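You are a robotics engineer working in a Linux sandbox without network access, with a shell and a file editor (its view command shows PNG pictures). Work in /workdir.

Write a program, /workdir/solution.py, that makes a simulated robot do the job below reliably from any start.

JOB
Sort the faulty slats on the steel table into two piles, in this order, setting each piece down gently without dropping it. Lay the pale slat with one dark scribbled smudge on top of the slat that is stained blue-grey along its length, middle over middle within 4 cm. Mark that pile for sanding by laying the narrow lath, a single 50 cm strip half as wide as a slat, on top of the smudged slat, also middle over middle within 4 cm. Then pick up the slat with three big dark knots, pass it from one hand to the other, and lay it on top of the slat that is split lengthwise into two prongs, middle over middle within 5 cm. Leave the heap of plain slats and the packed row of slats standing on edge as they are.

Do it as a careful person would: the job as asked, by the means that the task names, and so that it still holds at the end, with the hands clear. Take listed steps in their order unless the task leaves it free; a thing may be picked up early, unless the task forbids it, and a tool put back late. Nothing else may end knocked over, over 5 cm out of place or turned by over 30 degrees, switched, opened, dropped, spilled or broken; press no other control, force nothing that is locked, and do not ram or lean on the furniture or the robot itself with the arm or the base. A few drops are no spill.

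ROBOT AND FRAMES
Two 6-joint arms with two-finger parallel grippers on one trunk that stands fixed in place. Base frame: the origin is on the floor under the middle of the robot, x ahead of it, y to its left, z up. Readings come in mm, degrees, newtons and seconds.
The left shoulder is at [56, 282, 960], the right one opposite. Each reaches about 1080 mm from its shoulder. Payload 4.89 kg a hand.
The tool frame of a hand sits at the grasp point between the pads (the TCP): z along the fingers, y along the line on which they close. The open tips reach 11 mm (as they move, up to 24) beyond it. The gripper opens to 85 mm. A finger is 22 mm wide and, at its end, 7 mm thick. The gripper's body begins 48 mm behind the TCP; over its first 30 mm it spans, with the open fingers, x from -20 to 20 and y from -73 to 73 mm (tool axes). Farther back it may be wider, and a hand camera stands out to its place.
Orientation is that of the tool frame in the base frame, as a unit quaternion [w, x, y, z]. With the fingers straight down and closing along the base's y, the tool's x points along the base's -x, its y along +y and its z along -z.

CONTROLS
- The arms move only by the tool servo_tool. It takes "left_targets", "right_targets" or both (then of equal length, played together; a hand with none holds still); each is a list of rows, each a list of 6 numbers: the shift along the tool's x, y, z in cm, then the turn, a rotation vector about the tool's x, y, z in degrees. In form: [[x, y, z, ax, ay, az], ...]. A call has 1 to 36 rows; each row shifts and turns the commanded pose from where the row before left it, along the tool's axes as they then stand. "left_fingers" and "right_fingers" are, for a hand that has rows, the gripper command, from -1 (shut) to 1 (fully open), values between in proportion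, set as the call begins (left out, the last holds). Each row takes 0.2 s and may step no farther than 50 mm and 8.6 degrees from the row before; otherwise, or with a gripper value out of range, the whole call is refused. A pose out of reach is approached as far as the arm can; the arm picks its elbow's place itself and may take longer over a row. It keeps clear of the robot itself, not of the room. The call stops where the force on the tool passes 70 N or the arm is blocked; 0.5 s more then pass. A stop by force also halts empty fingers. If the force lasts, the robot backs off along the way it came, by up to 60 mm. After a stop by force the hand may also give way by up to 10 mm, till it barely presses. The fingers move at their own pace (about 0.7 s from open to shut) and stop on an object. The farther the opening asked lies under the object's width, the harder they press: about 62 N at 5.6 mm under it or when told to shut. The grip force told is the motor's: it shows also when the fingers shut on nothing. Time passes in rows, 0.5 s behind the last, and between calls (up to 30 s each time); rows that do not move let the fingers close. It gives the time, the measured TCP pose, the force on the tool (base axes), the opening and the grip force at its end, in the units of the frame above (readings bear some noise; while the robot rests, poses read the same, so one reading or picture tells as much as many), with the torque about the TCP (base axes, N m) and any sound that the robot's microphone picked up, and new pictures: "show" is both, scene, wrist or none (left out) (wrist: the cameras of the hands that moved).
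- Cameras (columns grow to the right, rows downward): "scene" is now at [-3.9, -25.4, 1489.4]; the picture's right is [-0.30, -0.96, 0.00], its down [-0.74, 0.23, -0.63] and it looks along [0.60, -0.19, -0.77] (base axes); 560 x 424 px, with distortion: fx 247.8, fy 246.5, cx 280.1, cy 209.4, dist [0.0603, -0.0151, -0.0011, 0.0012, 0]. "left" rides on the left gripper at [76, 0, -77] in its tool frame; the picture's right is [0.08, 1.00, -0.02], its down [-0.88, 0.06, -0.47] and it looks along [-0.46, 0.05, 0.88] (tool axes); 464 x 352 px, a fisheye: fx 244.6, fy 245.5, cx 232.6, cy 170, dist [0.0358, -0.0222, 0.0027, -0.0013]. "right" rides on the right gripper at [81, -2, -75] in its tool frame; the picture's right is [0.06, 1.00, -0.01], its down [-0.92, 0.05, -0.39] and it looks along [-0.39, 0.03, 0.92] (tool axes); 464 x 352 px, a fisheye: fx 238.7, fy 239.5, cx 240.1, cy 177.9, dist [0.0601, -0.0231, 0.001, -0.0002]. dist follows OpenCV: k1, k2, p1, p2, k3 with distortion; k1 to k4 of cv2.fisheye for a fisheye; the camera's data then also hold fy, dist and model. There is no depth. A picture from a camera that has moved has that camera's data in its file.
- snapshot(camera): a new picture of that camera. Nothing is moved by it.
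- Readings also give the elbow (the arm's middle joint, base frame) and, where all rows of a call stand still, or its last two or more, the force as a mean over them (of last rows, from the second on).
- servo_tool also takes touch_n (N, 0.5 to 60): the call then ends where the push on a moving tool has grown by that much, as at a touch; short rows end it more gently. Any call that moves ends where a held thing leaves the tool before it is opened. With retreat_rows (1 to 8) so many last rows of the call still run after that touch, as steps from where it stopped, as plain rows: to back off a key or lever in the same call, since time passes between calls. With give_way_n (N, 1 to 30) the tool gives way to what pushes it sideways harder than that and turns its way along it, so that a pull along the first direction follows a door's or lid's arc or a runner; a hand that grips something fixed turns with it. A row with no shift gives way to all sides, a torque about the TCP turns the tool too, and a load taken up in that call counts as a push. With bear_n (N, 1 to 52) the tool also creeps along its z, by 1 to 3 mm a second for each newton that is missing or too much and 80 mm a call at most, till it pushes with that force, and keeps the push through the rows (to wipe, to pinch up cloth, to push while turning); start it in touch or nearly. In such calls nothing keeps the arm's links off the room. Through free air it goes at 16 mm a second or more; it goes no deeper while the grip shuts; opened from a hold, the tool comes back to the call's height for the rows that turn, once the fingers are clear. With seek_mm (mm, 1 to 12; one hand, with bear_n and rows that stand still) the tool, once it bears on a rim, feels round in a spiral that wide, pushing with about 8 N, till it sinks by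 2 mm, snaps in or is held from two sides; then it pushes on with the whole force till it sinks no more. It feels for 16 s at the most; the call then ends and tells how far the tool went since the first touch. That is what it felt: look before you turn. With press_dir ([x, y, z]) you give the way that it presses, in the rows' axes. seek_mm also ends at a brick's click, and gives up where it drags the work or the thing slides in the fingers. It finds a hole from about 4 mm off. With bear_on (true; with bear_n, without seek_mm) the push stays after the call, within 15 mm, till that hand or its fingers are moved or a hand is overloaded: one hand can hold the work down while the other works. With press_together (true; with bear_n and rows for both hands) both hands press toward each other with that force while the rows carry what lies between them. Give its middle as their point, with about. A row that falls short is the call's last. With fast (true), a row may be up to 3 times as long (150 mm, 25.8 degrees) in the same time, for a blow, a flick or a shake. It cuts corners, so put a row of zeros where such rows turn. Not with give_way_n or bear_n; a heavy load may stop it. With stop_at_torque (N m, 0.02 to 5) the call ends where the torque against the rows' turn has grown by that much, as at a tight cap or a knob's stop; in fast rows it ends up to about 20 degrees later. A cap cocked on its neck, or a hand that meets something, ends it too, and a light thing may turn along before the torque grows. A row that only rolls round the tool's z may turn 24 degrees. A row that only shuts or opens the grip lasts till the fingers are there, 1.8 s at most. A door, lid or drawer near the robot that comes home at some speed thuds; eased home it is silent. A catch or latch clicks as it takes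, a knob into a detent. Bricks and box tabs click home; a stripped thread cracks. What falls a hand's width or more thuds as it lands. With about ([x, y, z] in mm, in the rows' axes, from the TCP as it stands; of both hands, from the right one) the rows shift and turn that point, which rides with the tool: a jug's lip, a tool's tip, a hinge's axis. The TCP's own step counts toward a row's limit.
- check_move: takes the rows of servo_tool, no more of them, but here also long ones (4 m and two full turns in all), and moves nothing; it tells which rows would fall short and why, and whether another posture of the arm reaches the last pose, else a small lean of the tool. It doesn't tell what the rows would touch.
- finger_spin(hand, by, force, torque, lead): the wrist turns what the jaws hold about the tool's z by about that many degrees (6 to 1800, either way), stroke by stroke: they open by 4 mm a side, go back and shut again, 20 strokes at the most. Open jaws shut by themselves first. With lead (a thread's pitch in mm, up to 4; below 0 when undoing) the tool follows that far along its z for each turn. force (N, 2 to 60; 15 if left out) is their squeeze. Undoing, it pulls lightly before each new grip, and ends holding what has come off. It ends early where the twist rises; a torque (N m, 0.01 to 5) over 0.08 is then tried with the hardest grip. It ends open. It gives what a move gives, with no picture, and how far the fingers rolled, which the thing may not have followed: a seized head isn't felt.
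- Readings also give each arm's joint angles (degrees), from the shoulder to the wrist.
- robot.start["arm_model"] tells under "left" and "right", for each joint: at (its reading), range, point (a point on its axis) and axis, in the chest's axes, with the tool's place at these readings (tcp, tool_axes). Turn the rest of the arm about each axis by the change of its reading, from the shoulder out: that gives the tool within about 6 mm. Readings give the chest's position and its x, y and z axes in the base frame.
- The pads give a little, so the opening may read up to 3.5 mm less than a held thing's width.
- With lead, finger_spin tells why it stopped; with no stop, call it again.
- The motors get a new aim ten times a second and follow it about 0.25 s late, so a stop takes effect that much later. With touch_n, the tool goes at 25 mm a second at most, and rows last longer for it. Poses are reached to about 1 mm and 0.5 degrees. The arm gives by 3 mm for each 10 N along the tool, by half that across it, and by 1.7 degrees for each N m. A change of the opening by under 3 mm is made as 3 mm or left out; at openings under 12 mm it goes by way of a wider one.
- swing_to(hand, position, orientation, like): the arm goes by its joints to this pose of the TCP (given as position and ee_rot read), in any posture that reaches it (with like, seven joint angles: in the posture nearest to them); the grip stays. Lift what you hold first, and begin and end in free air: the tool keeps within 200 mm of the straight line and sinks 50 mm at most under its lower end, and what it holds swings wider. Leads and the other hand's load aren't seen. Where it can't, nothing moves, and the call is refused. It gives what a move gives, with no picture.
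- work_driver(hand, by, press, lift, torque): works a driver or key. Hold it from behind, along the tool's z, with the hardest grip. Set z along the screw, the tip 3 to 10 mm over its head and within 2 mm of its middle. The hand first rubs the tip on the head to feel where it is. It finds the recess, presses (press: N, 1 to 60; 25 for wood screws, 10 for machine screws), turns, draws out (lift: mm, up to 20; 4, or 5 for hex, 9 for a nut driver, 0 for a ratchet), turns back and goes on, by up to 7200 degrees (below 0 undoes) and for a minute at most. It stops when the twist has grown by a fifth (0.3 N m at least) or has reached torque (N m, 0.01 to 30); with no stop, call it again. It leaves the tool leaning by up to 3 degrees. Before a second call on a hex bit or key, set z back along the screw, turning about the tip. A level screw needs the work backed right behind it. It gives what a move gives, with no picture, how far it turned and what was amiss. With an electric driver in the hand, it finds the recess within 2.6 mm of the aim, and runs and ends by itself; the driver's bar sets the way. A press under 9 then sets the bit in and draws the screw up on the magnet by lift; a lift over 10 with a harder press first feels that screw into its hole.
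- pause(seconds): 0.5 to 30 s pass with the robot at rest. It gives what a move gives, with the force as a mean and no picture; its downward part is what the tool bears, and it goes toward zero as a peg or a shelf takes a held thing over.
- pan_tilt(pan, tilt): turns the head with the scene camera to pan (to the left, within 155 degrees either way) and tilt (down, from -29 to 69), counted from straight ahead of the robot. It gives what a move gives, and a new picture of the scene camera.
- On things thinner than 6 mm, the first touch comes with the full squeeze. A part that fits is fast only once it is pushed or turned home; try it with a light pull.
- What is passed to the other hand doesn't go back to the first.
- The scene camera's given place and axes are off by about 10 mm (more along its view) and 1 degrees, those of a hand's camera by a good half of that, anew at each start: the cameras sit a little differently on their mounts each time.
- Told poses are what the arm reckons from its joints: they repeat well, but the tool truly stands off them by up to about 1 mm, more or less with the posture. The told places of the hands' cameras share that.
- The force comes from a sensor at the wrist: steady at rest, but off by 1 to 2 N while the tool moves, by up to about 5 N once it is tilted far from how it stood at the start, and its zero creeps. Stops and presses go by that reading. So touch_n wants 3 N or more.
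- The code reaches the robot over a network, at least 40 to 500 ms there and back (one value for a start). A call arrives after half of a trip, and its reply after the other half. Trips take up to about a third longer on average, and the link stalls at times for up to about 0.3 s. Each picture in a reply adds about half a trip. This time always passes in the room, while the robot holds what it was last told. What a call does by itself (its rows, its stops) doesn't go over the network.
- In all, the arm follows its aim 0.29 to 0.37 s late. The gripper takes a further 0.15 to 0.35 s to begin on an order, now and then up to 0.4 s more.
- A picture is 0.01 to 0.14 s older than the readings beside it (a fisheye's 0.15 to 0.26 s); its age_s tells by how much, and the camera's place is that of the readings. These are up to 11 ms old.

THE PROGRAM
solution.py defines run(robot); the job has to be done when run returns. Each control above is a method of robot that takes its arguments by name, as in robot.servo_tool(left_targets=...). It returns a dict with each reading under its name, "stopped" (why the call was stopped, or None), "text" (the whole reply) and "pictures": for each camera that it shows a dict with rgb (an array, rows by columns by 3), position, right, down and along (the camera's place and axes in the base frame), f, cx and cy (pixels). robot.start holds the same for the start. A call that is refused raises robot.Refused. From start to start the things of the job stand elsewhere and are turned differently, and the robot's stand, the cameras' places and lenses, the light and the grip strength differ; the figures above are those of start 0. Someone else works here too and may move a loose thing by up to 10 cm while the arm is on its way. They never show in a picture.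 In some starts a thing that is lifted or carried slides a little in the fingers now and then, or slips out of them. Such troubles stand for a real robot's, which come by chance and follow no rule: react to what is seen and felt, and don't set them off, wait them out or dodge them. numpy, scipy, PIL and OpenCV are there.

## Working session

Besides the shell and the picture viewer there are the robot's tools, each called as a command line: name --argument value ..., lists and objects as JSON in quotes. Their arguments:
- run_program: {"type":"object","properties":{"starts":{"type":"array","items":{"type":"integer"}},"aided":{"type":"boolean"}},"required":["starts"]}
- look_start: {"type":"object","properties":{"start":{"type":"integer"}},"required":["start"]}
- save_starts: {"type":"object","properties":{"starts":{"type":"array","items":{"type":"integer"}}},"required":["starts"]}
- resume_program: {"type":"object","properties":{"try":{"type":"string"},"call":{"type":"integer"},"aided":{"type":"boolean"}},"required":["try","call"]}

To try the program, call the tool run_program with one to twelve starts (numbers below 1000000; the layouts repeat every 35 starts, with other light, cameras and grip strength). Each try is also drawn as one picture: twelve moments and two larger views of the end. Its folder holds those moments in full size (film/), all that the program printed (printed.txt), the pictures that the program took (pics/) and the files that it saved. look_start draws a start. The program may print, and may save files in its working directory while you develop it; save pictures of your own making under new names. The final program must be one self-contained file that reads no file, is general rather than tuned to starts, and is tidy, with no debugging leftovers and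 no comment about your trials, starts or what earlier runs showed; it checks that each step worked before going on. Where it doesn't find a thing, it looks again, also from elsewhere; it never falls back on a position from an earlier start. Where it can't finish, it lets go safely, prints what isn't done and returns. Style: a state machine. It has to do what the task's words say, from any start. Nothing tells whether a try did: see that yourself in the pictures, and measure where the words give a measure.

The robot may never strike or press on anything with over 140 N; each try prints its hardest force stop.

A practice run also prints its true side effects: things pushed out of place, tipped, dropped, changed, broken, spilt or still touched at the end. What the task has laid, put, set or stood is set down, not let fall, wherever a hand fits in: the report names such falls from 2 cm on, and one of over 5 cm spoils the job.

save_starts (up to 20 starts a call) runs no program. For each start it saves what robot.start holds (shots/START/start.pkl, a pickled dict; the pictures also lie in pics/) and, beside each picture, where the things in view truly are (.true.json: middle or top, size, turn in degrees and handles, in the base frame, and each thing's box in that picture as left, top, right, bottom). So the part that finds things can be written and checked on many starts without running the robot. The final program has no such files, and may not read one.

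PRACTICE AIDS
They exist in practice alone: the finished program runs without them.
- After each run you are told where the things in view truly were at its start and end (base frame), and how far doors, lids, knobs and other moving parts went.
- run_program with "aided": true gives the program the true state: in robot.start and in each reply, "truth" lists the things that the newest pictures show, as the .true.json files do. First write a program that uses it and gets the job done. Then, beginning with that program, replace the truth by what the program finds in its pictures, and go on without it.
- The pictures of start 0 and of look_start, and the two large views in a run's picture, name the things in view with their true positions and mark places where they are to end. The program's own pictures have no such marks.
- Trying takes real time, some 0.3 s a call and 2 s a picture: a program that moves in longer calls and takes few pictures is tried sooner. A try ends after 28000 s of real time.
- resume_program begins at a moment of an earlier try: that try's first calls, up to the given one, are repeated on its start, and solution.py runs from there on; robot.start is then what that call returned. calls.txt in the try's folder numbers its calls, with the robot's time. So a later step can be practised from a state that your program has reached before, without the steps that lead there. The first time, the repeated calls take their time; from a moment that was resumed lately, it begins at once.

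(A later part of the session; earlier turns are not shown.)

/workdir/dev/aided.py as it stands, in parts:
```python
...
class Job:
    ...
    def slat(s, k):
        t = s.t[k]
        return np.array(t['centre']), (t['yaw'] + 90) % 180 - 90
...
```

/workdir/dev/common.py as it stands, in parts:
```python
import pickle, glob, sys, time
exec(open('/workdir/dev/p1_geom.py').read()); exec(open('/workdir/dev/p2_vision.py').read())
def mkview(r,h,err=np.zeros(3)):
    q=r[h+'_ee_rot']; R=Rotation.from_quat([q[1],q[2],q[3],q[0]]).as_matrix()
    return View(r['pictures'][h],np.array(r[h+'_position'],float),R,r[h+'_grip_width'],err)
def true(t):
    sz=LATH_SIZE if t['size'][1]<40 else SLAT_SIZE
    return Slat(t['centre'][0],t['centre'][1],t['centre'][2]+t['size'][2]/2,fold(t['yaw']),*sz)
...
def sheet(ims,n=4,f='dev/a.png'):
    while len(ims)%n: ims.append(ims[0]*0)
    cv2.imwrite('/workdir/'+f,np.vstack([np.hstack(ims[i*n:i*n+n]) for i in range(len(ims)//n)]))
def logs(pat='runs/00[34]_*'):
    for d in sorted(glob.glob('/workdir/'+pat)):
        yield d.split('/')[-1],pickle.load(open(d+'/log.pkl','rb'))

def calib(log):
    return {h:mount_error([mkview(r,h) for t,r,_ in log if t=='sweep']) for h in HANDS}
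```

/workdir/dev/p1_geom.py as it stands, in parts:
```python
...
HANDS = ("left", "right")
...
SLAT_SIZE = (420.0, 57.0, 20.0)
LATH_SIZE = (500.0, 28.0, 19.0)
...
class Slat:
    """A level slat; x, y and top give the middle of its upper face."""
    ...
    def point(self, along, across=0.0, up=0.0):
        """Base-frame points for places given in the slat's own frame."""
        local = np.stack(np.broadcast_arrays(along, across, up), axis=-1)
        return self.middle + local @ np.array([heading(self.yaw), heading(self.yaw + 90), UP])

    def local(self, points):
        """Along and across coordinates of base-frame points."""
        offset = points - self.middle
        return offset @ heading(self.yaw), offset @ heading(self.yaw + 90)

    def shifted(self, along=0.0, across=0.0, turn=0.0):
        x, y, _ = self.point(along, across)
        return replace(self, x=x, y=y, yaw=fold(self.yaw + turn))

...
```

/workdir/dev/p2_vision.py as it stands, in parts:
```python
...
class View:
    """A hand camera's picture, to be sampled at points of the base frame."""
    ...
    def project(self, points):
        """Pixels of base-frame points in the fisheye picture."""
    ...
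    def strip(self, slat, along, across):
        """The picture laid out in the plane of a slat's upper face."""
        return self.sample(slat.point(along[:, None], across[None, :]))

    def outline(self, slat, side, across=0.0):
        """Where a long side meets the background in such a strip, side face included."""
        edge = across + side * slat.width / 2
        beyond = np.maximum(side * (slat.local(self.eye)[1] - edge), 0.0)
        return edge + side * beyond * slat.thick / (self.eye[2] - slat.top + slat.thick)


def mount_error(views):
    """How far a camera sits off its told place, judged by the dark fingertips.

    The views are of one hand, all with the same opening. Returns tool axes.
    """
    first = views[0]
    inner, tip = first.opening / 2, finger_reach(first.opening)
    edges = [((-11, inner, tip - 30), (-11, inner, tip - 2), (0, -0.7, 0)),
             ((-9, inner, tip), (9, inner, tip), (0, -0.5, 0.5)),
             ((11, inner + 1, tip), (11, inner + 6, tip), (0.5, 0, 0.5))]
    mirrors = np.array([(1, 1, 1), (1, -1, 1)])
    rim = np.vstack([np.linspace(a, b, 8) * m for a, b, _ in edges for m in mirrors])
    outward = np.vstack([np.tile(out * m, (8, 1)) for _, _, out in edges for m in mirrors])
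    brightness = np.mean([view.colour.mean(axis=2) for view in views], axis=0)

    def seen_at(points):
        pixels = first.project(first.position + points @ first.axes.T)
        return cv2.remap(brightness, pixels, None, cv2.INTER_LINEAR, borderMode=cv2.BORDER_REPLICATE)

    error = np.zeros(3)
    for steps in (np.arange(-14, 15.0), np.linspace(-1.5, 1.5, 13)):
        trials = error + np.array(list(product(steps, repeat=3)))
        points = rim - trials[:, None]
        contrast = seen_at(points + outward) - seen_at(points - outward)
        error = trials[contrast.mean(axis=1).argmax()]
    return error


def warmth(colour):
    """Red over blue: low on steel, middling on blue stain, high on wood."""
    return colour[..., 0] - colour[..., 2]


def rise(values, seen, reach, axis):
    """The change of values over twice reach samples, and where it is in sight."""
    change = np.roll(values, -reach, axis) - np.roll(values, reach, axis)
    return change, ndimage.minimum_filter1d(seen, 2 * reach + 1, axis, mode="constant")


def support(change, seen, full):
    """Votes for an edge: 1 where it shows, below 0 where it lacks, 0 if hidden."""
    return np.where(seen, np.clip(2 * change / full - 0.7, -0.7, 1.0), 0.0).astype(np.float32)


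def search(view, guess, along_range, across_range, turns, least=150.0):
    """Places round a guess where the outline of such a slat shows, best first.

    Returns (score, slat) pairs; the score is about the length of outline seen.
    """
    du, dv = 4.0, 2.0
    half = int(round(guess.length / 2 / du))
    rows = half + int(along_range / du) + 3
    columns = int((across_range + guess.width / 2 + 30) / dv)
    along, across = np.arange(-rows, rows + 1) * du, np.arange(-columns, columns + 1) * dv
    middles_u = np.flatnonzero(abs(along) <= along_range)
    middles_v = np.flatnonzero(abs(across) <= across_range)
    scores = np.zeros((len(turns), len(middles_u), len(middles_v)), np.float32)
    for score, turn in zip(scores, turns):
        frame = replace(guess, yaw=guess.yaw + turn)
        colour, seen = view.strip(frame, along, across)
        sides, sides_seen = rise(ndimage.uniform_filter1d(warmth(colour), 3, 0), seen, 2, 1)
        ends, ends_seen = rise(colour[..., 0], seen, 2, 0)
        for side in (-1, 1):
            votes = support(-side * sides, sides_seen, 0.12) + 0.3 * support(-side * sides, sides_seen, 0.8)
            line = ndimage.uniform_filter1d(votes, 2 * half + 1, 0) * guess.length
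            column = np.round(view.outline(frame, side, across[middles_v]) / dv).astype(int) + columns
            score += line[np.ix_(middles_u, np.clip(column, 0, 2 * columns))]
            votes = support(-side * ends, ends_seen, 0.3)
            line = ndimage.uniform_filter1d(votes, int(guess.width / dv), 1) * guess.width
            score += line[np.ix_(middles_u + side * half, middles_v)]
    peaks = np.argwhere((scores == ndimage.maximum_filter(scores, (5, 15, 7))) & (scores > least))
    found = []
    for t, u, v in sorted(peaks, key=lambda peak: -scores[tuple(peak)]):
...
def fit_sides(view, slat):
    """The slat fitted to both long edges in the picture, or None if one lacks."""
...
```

View /workdir/dev/a.png

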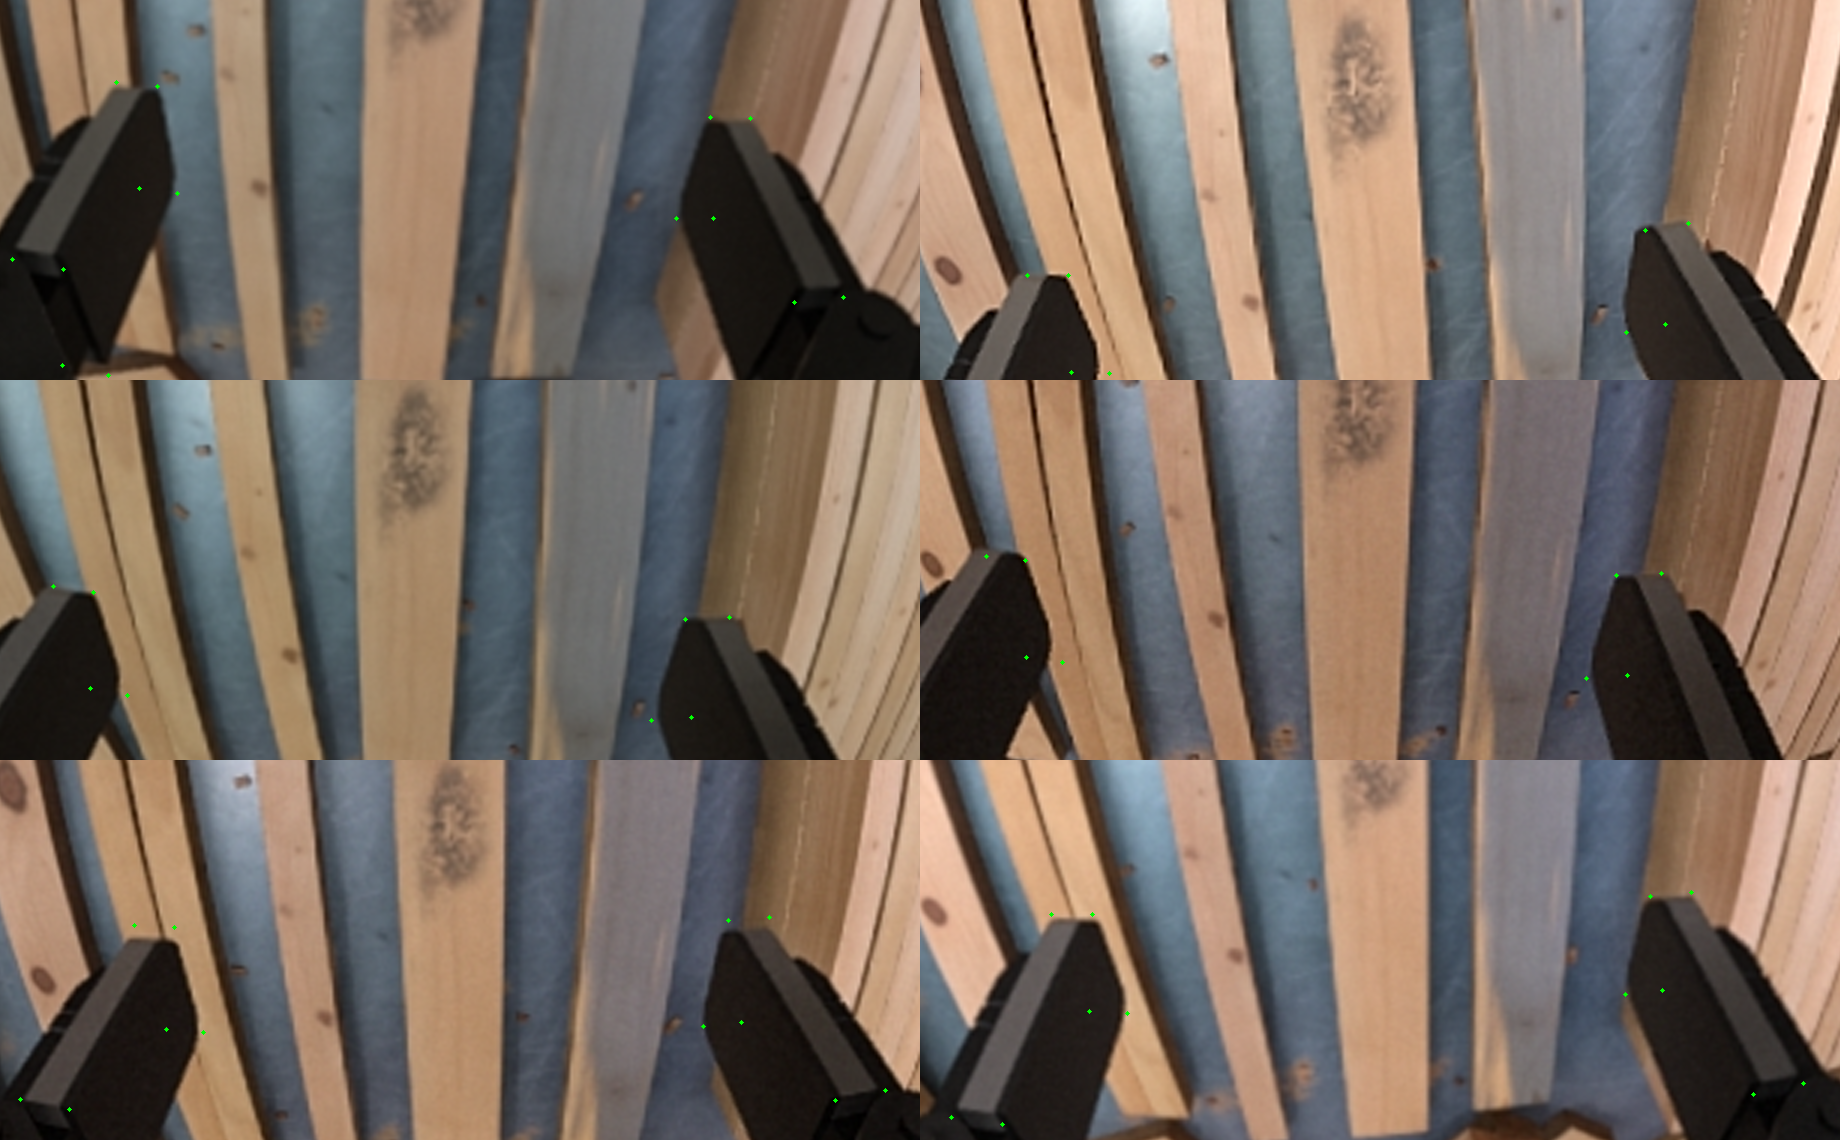

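```bash
cd /workdir && python3 - <<'E'
s=open('dev/p2_vision.py').read()
s=s.replace('''    error = np.zeros(3)
    for steps in (np.arange(-14, 15.0), np.linspace(-1.5, 1.5, 13)):
        trials = error + np.array(list(product(steps, repeat=3)))
''','''    error = np.zeros(3)
    for steps in (np.arange(-15, 16.0), np.linspace(-1.5, 1.5, 13)):
        trials = error + np.array(list(product(steps, steps, 1.7 * steps))) @ first.frame @ first.axes
''')
s=s.replace('''        sides, sides_seen = rise(ndimage.uniform_filter1d(warmth(colour), 3, 0), seen, 2, 1)
        ends, ends_seen = rise(colour[..., 0], seen, 2, 0)
        for side in (-1, 1):
            votes = support(-side * sides, sides_seen, 0.12) + 0.3 * support(-side * sides, sides_seen, 0.8)
''','''        sides, sides_seen = rise(ndimage.uniform_filter1d(colour, 3, 0), seen, 2, 1)
        ends, ends_seen = rise(colour[..., 0], seen, 2, 0)
        for side in (-1, 1):
            votes = side_votes(-side * sides, sides_seen)
''')
s=s.replace('''def search(view''','''def side_votes(step, seen):
    """Votes for a slat's side, which is warmer than steel and paler than the floor."""
    contrast = np.maximum(warmth(step), 0.4 * step[..., 0])
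    return 0.75 * support(contrast, seen, 0.12) + 0.25 * support(contrast, seen, 0.8)


def stereo_height(pairs):
    """The height at which the edges between wood and steel agree in pairs of views."""
    heights = np.arange(620.0, 940.0, 3.0)
    agreement = np.zeros(len(heights))
    along, across = np.arange(40.0, 400.0, 6.0), np.arange(-160.0, 160.0, 2.0)
    for (i, height), pair in product(enumerate(heights), pairs):
        x, y, _ = (pair[0].eye + pair[1].eye) / 2
        slopes = []
        for view in pair:
            colour, seen = view.strip(Slat(x, y, height, 0.0, *SLAT_SIZE), along, across)
            slopes.append(np.multiply(*rise(warmth(colour), seen, 2, 1)))
        agreement[i] += np.sum(slopes[0] * slopes[1])
    return heights[agreement.argmax()]


def search(view''')
s+='''def side_profile(view, slat, along):
    """How well both long edges show at each place along the slat."""
    votes = []
    for side in (-1, 1):
        colour, seen = view.strip(slat, along, view.outline(slat, side) - side * np.arange(-6.0, 7.0))
        step = colour[:, 8:].mean(axis=1) - colour[:, :5].mean(axis=1)
        votes.append(side_votes(step, seen.all(axis=1)))
    return (np.min(votes, axis=0) + np.mean(votes, axis=0)) / 2


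def fit_ends(view, slat):
    """The slat moved along itself to where its ends show."""
    reach = int(slat.length / 2) + 120
    along = np.arange(-reach, reach + 1.0)
    sides = np.cumsum(side_profile(view, slat, along))
    colour, seen = view.strip(slat, along, np.linspace(-0.35, 0.35, 9) * slat.width)
    step, seen = rise(colour, seen, 5, 0)
    near, far = ((seen * np.tanh(2 * np.maximum(s * step[..., 0], s * warmth(step)))).mean(axis=1)
                 for s in (1, -1))
    stretch = (along[None, :] - along[:, None]) / slat.length - 1
    score = (sides + 90 * far)[None, :] - (sides - 90 * near)[:, None] - 10 * (stretch / 0.05) ** 2
    first, last = np.unravel_index(score.argmax(), score.shape)
    return replace(slat.shifted((along[first] + along[last]) / 2), length=along[last] - along[first])


def features(view, slat):
    along = np.arange(-slat.length / 2 + 12, slat.length / 2 - 12, 2.0)
    across = np.arange(-slat.width / 2 + 6, slat.width / 2 - 5.9, 1.0)
    face, seen = view.strip(slat, along, across)
    rows = seen.all(axis=1)
    if rows.mean() < 0.4:
        return None
    face = face[rows]
    wood = np.median(face, axis=(0, 1))
    beside = []
    for side in (-1, 1):
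        colour, seen = view.strip(slat, along, view.outline(slat, side) + side * np.arange(5.0, 11.0))
        beside.append(np.median(warmth(colour[rows])))
    around, seen = view.strip(slat, along, np.arange(-200.0, 200.0, 4.0))
    pale = np.percentile(around[seen][:, 0], 92)
    cold, warm = np.percentile(warmth(around[seen]), (10, 85))
    clean = ndimage.percentile_filter(np.percentile(face, 80, axis=1), 50, size=(15, 1))
    tint = face - clean[:, None]
    dark = -tint[..., 1]
    blobs, count = ndimage.label(ndimage.binary_opening(dark > 0.3, np.ones((4, 8))))
    knots = [(int((blobs == i).sum() * 2), round(float(warmth(tint)[blobs == i].mean()),2)) for i in range(1, count + 1)]
    grey = ndimage.uniform_filter(-tint[..., 0], (25, 16))
    at = np.unravel_index(grey.argmax(), grey.shape)
    greyw = ndimage.uniform_filter(warmth(tint), (25, 16))[at]
    line = ndimage.median_filter(dark, (25, 1))
    ridge = (line[:, 7:-7] - np.maximum(line[:, :-14], line[:, 14:])) if len(across) > 20 else np.zeros((1, 1))
    return dict(seen=rows.mean(), sides=warmth(wood) - max(beside), frac=(warmth(wood) - cold) / (warm - cold), dull=pale - wood[0], knots=knots, grey=grey.max(), greyw=greyw, crack=np.percentile(ridge.max(axis=1), 60))


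'''
open('dev/p2_vision.py','w').write(s)
E
cat > dev/t2.py <<'E'
from common import *
from collections import defaultdict
F=defaultdict(list); ER=defaultdict(list)
for d,log in logs():
    E=calib(log); tr=log[4][2]
    V={h:[mkview(r,h,E[h]) for t,r,_ in log if t=='sweep'] for h in HANDS}
    z=stereo_height([p for h in HANDS for p in zip(V[h],V[h][1:])])
    top=tr['blue']['foot_top_z'][1]
    ER['z'].append([z-top])
    for v in V['left']+V['right']:
        for sz in (SLAT_SIZE,LATH_SIZE):
            for sc,s in search(v,Slat(v.position[0]+170,v.position[1],top,0,*sz),150,170,np.arange(-24,25,1.5),350):
                s=fit_sides(v,s)
                if s is None: continue
                s=fit_ends(v,s); f=features(v,s)
                if f is None: continue
                name='other%d'%sz[1]
                for k in tr:
                    T=true(tr[k]); a,b=T.local(s.middle)
                    if abs(b)<10 and T.length==sz[0] and abs(T.yaw-s.yaw)<3:
                        name=k
                        if f['seen']>0.97: ER[k].append([a,b,s.length])
                f['score']=sc; f['w']=s.width; F[name].append(f)
    for t,r,tr in log:
        if t.startswith(('view','base','hover')):
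            k=t.split(':')[1]; h=list(r['pictures'])[0]; v=mkview(r,h,E[h]); T=true(tr[k])
            s=fit_ends(v,fit_sides(v,search(v,T,110,30,np.arange(-12,13,1.5))[0][1]))
            ER[t].append([*T.local(s.middle),s.length])
np.set_printoptions(precision=2,suppress=True,linewidth=200)
for k,e in ER.items(): print(k,np.min(e,0).round(1),np.max(e,0).round(1))
for k,fs in F.items():
    print(k,len(fs),' '.join(f'{n}{np.percentile([f[n] for f in fs],[0,50,100])}' for n in fs[0] if n!='knots'))
    print('    ',[f['knots'] for f in fs if f['knots']][:6])
E
cd dev && time python3 t2.py
```

```text
z [-21.] [-8.]
blue [-11.1  -5.7 408. ] [  7.   3. 426.]
smudged [ -8.   -4.9 416. ] [ 10.1   4.9 431. ]
lath [-10.8  -5.3 489. ] [  8.    4.2 505. ]
split [ -8.4  -8.1 411. ] [  9.6   2.  426. ]
knotty [ -6.3  -4.8 412. ] [  6.4   4.2 426. ]
base:blue [-10.5  -2.7 411. ] [  3.5   3.2 422. ]
view:smudged [ -8.5  -4.3 413. ] [  4.5   1.6 423. ]
hover:smudged [-17.   -1.7 420. ] [110.    0.9 420. ]
base:smudged [ -7.5  -2.3 412. ] [  5.    2.9 424. ]
view:lath [ -9.   -4.2 488. ] [  4.5   2.  503. ]
hover:lath [-44.  -1. 500.] [ 17.    1.9 500. ]
base:split [ -6.6  -6.  411. ] [  8.    0.8 424. ]
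view:knotty [ -6.5  -4.2 411. ] [  8.   4. 426.]
hover:knotty [-19.   -1.7 420. ] [ 20.    1.3 420. ]
blue 44 seen[0.52 1.   1.  ] sides[0.2  0.28 0.35] frac[0.35 0.45 0.52] dull[0.37 0.46 0.5 ] grey[0.24 0.37 0.42] greyw[-0.35 -0.3  -0.21] crack[0.03 0.04 0.04] score[478.78 760.13 789.55] w[54.19 56.9  59.4 ]
     []
other57 38 seen[0.61 1.   1.  ] sides[-0.47  0.07  0.53] frac[0.34 0.82 1.08] dull[0.03 0.11 0.48] grey[0.1  0.37 1.1 ] greyw[-0.55  0.06  0.37] crack[0.01 0.18 1.85] score[362.67 449.96 578.04] w[45.76 55.6  72.69]
     [[(2912, 0.19)], [(64, 0.11), (1674, 0.11)], [(6856, 0.15)], [(336, 0.27)], [(10932, 0.22)], [(752, 0.02)]]
other28 128 seen[0.45 1.   1.  ] sides[-0.19  0.02  0.19] frac[0.5  1.   1.07] dull[0.   0.06 0.42] grey[0.01 0.13 0.87] greyw[-0.36  0.01  0.16] crack[-0.02  0.    0.01] score[351.45 509.86 766.93] w[20.47 29.15 42.8 ]
     [[(234, 0.08)], [(198, 0.05)], [(154, 0.05)], [(98, 0.08)], [(500, 0.15)], [(182, -0.11)]]
smudged 48 seen[0.42 1.   1.  ] sides[0.5  0.61 0.7 ] frac[0.94 0.97 1.  ] dull[0.01 0.04 0.13] grey[0.19 0.24 0.26] greyw[-0.06 -0.02 -0.  ] crack[0.02 0.03 0.04] score[429.1  835.78 872.32] w[53.68 57.73 59.95]
     []
lath 44 seen[0.5 1.  1. ] sides[0.46 0.57 0.66] frac[0.79 0.9  0.98] dull[-0.04  0.02  0.11] grey[0.02 0.06 0.07] greyw[-0.01  0.02  0.04] crack[0. 0. 0.] score[431.55 874.81 927.75] w[25.27 28.72 31.56]
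     []
split 42 seen[0.46 1.   1.  ] sides[0.56 0.64 0.71] frac[0.98 1.02 1.06] dull[0.01 0.06 0.13] grey[0.23 0.32 0.39] greyw[0.02 0.06 0.12] crack[0.23 0.42 0.73] score[407.79 834.06 873.01] w[54.58 58.21 60.62]
     []
knotty 30 seen[0.45 1.   1.  ] sides[0.49 0.57 0.67] frac[0.8  0.89 0.94] dull[0.   0.04 0.12] grey[0.26 0.33 0.36] greyw[0.04 0.14 0.18] crack[0.01 0.02 0.02] score[604.34 814.9  858.82] w[53.4  57.2  59.32]
     [[(540, 0.08), (254, 0.12), (894, 0.15)], [(560, 0.11), (288, 0.15), (880, 0.15)], [(530, 0.08)], [(504, 0.1), (254, 0.17), (822, 0.18)], [(524, 0.07), (264, 0.1), (818, 0.16)], [(538, 0.1), (268, 0.14), (864, 0.18)]]
real	0m38.673s
user	0m36.957s
sys	0m2.035s
```

```bash
cd /workdir/dev && cat > t3.py <<'E'
from common import *
ims=[]
for d,log in logs('runs/004_start[7]'):
    E=calib(log); tr=log[4][2]; B=true(tr['blue'])
    for t,r,_ in log:
        if t in('beside:smudged','above:smudged','check:lath','clear:lath','base:split','base:blue','hover:lath','above:split'):
            h=list(r['pictures'])[0]; p=r['pictures'][h]
            v=View(p,np.zeros(3),np.eye(3),85,np.zeros(3))
            c=v.project(B.point(210.) if t!='above:split' else true(tr['split']).point(210.))
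            im=cv2.getRectSubPix(p['rgb'][:,:,::-1].copy(),(100,75),(float(c[0]),float(c[1])))
            im=cv2.resize(im[::-1,::-1],None,fx=4,fy=4,interpolation=cv2.INTER_CUBIC); cv2.putText(im,t,(5,20),0,0.6,(0,255,255)); ims.append(im)
sheet(ims)
for d,log in logs():
    tr=[l for l in log if l[0]=='check:lath'][0][2]
    print(d,[(np.subtract(tr[k]['foot_top_z'],tr['blue']['foot_top_z'][0]).tolist(),tr[k]['tilt']) for k in ('smudged','lath')])
E
python3 t3.py
```

```text
003_start0 [([20.0, 40.0], 0), ([40.0, 64.0], 1)]
004_start1 [([20.0, 39.0], 0), ([38.0, 66.0], 1)]
004_start10 [([20.0, 40.0], 0), ([40.0, 65.0], 1)]
004_start11 [([20.0, 40.0], 0), ([40.0, 64.0], 1)]
004_start12 [([20.0, 40.0], 0), ([40.0, 64.0], 1)]
004_start2 [([20.0, 40.0], 0), ([39.0, 66.0], 1)]
004_start3 [([20.0, 40.0], 0), ([40.0, 65.0], 4)]
004_start4 [([20.0, 40.0], 0), ([40.0, 64.0], 1)]
004_start5 [([20.0, 40.0], 0), ([39.0, 64.0], 4)]
004_start6 [([20.0, 40.0], 0), ([40.0, 64.0], 1)]
004_start7 [([20.0, 40.0], 0), ([39.0, 68.0], 1)]
004_start8 [([20.0, 40.0], 0), ([39.0, 66.0], 3)]
004_start9 [([20.0, 40.0], 0), ([39.0, 67.0], 1)]
```

View /workdir/dev/a.png

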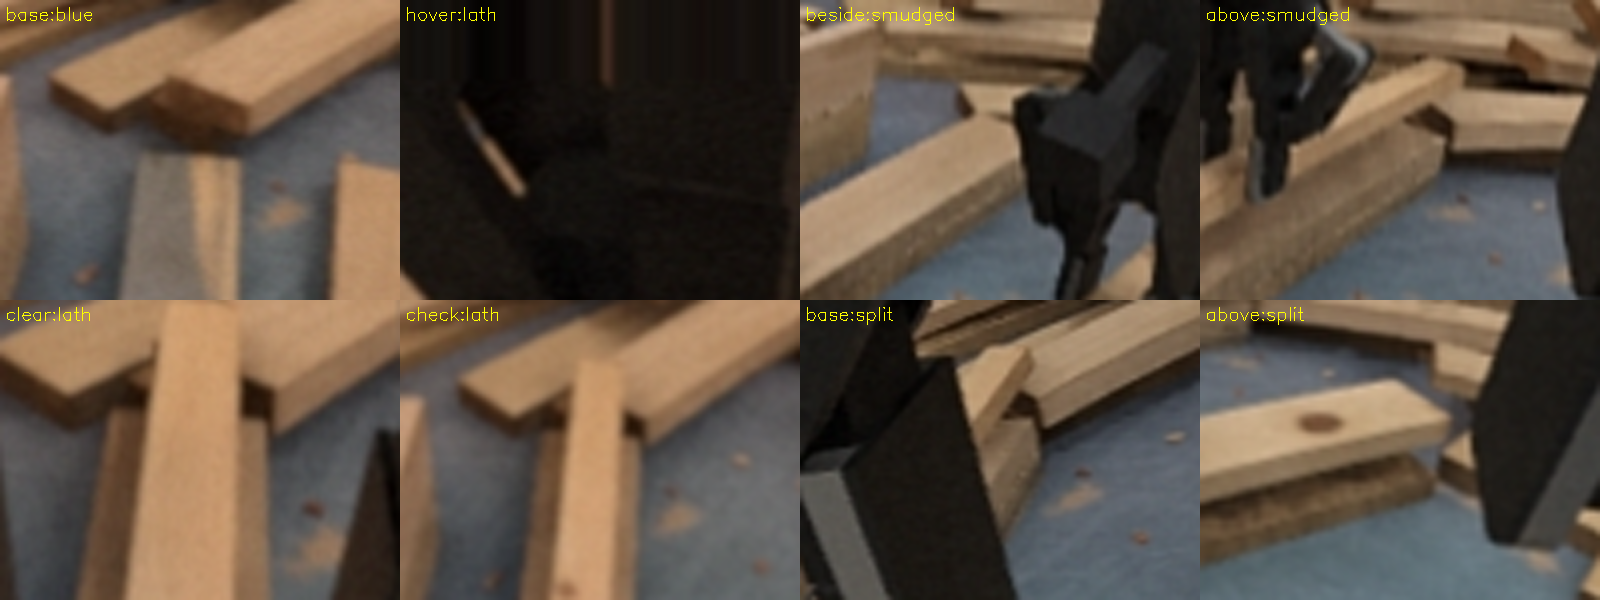

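```bash
cd /workdir/dev && cat > t3.py <<'E'
from common import *
from scipy.optimize import least_squares
for d,log in logs('runs/004_start[7]'):
    E=calib(log); tr=log[4][2]; B=true(tr['blue'])
    for obs in ({'base:blue':(250,103),'clear:lath':(275,88),'check:lath':(245,117),'base:split':(237,98),'above:smudged':(252,105)},{'base:blue':(247,137),'clear:lath':(275,135),'check:lath':(245,143),'base:split':(241,129),'above:smudged':(250,150)}):
        O=[]
        for t,r,_ in log:
            if t in obs:
                h=list(r['pictures'])[0]; p=r['pictures'][h]
                if h+'_position' in r: last=r
                v=mkview({**last,'pictures':r['pictures']},h,E[h])
                c=View(p,np.zeros(3),np.eye(3),85,np.zeros(3)).project(B.point(210.))
                O.append((v,c-(np.array(obs[t])-[199.5,149.5])/4))
            if 'left_position' in r: last=r
        s=least_squares(lambda P:np.concatenate([v.project(P).astype(float)-u for v,u in O]),B.point(220.),diff_step=1e-3,loss='soft_l1')
        print(np.round(B.local(s.x),1),s.x[2]-(B.top-20),s.fun.round(1))
E
python3 t3.py
```

```text
[224.6 -28.6] 40.73763208834578 [-0.  -1.1  0.8 -5.2  0.   0.1 -0.5  1.7  0.3  0.8]
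[219.5 -30.3] 21.97662189653545 [-0.7 -0.5  1.9 -0.4  0.4 -0.1 -0.4  0.8 -0.2  0.8]
```

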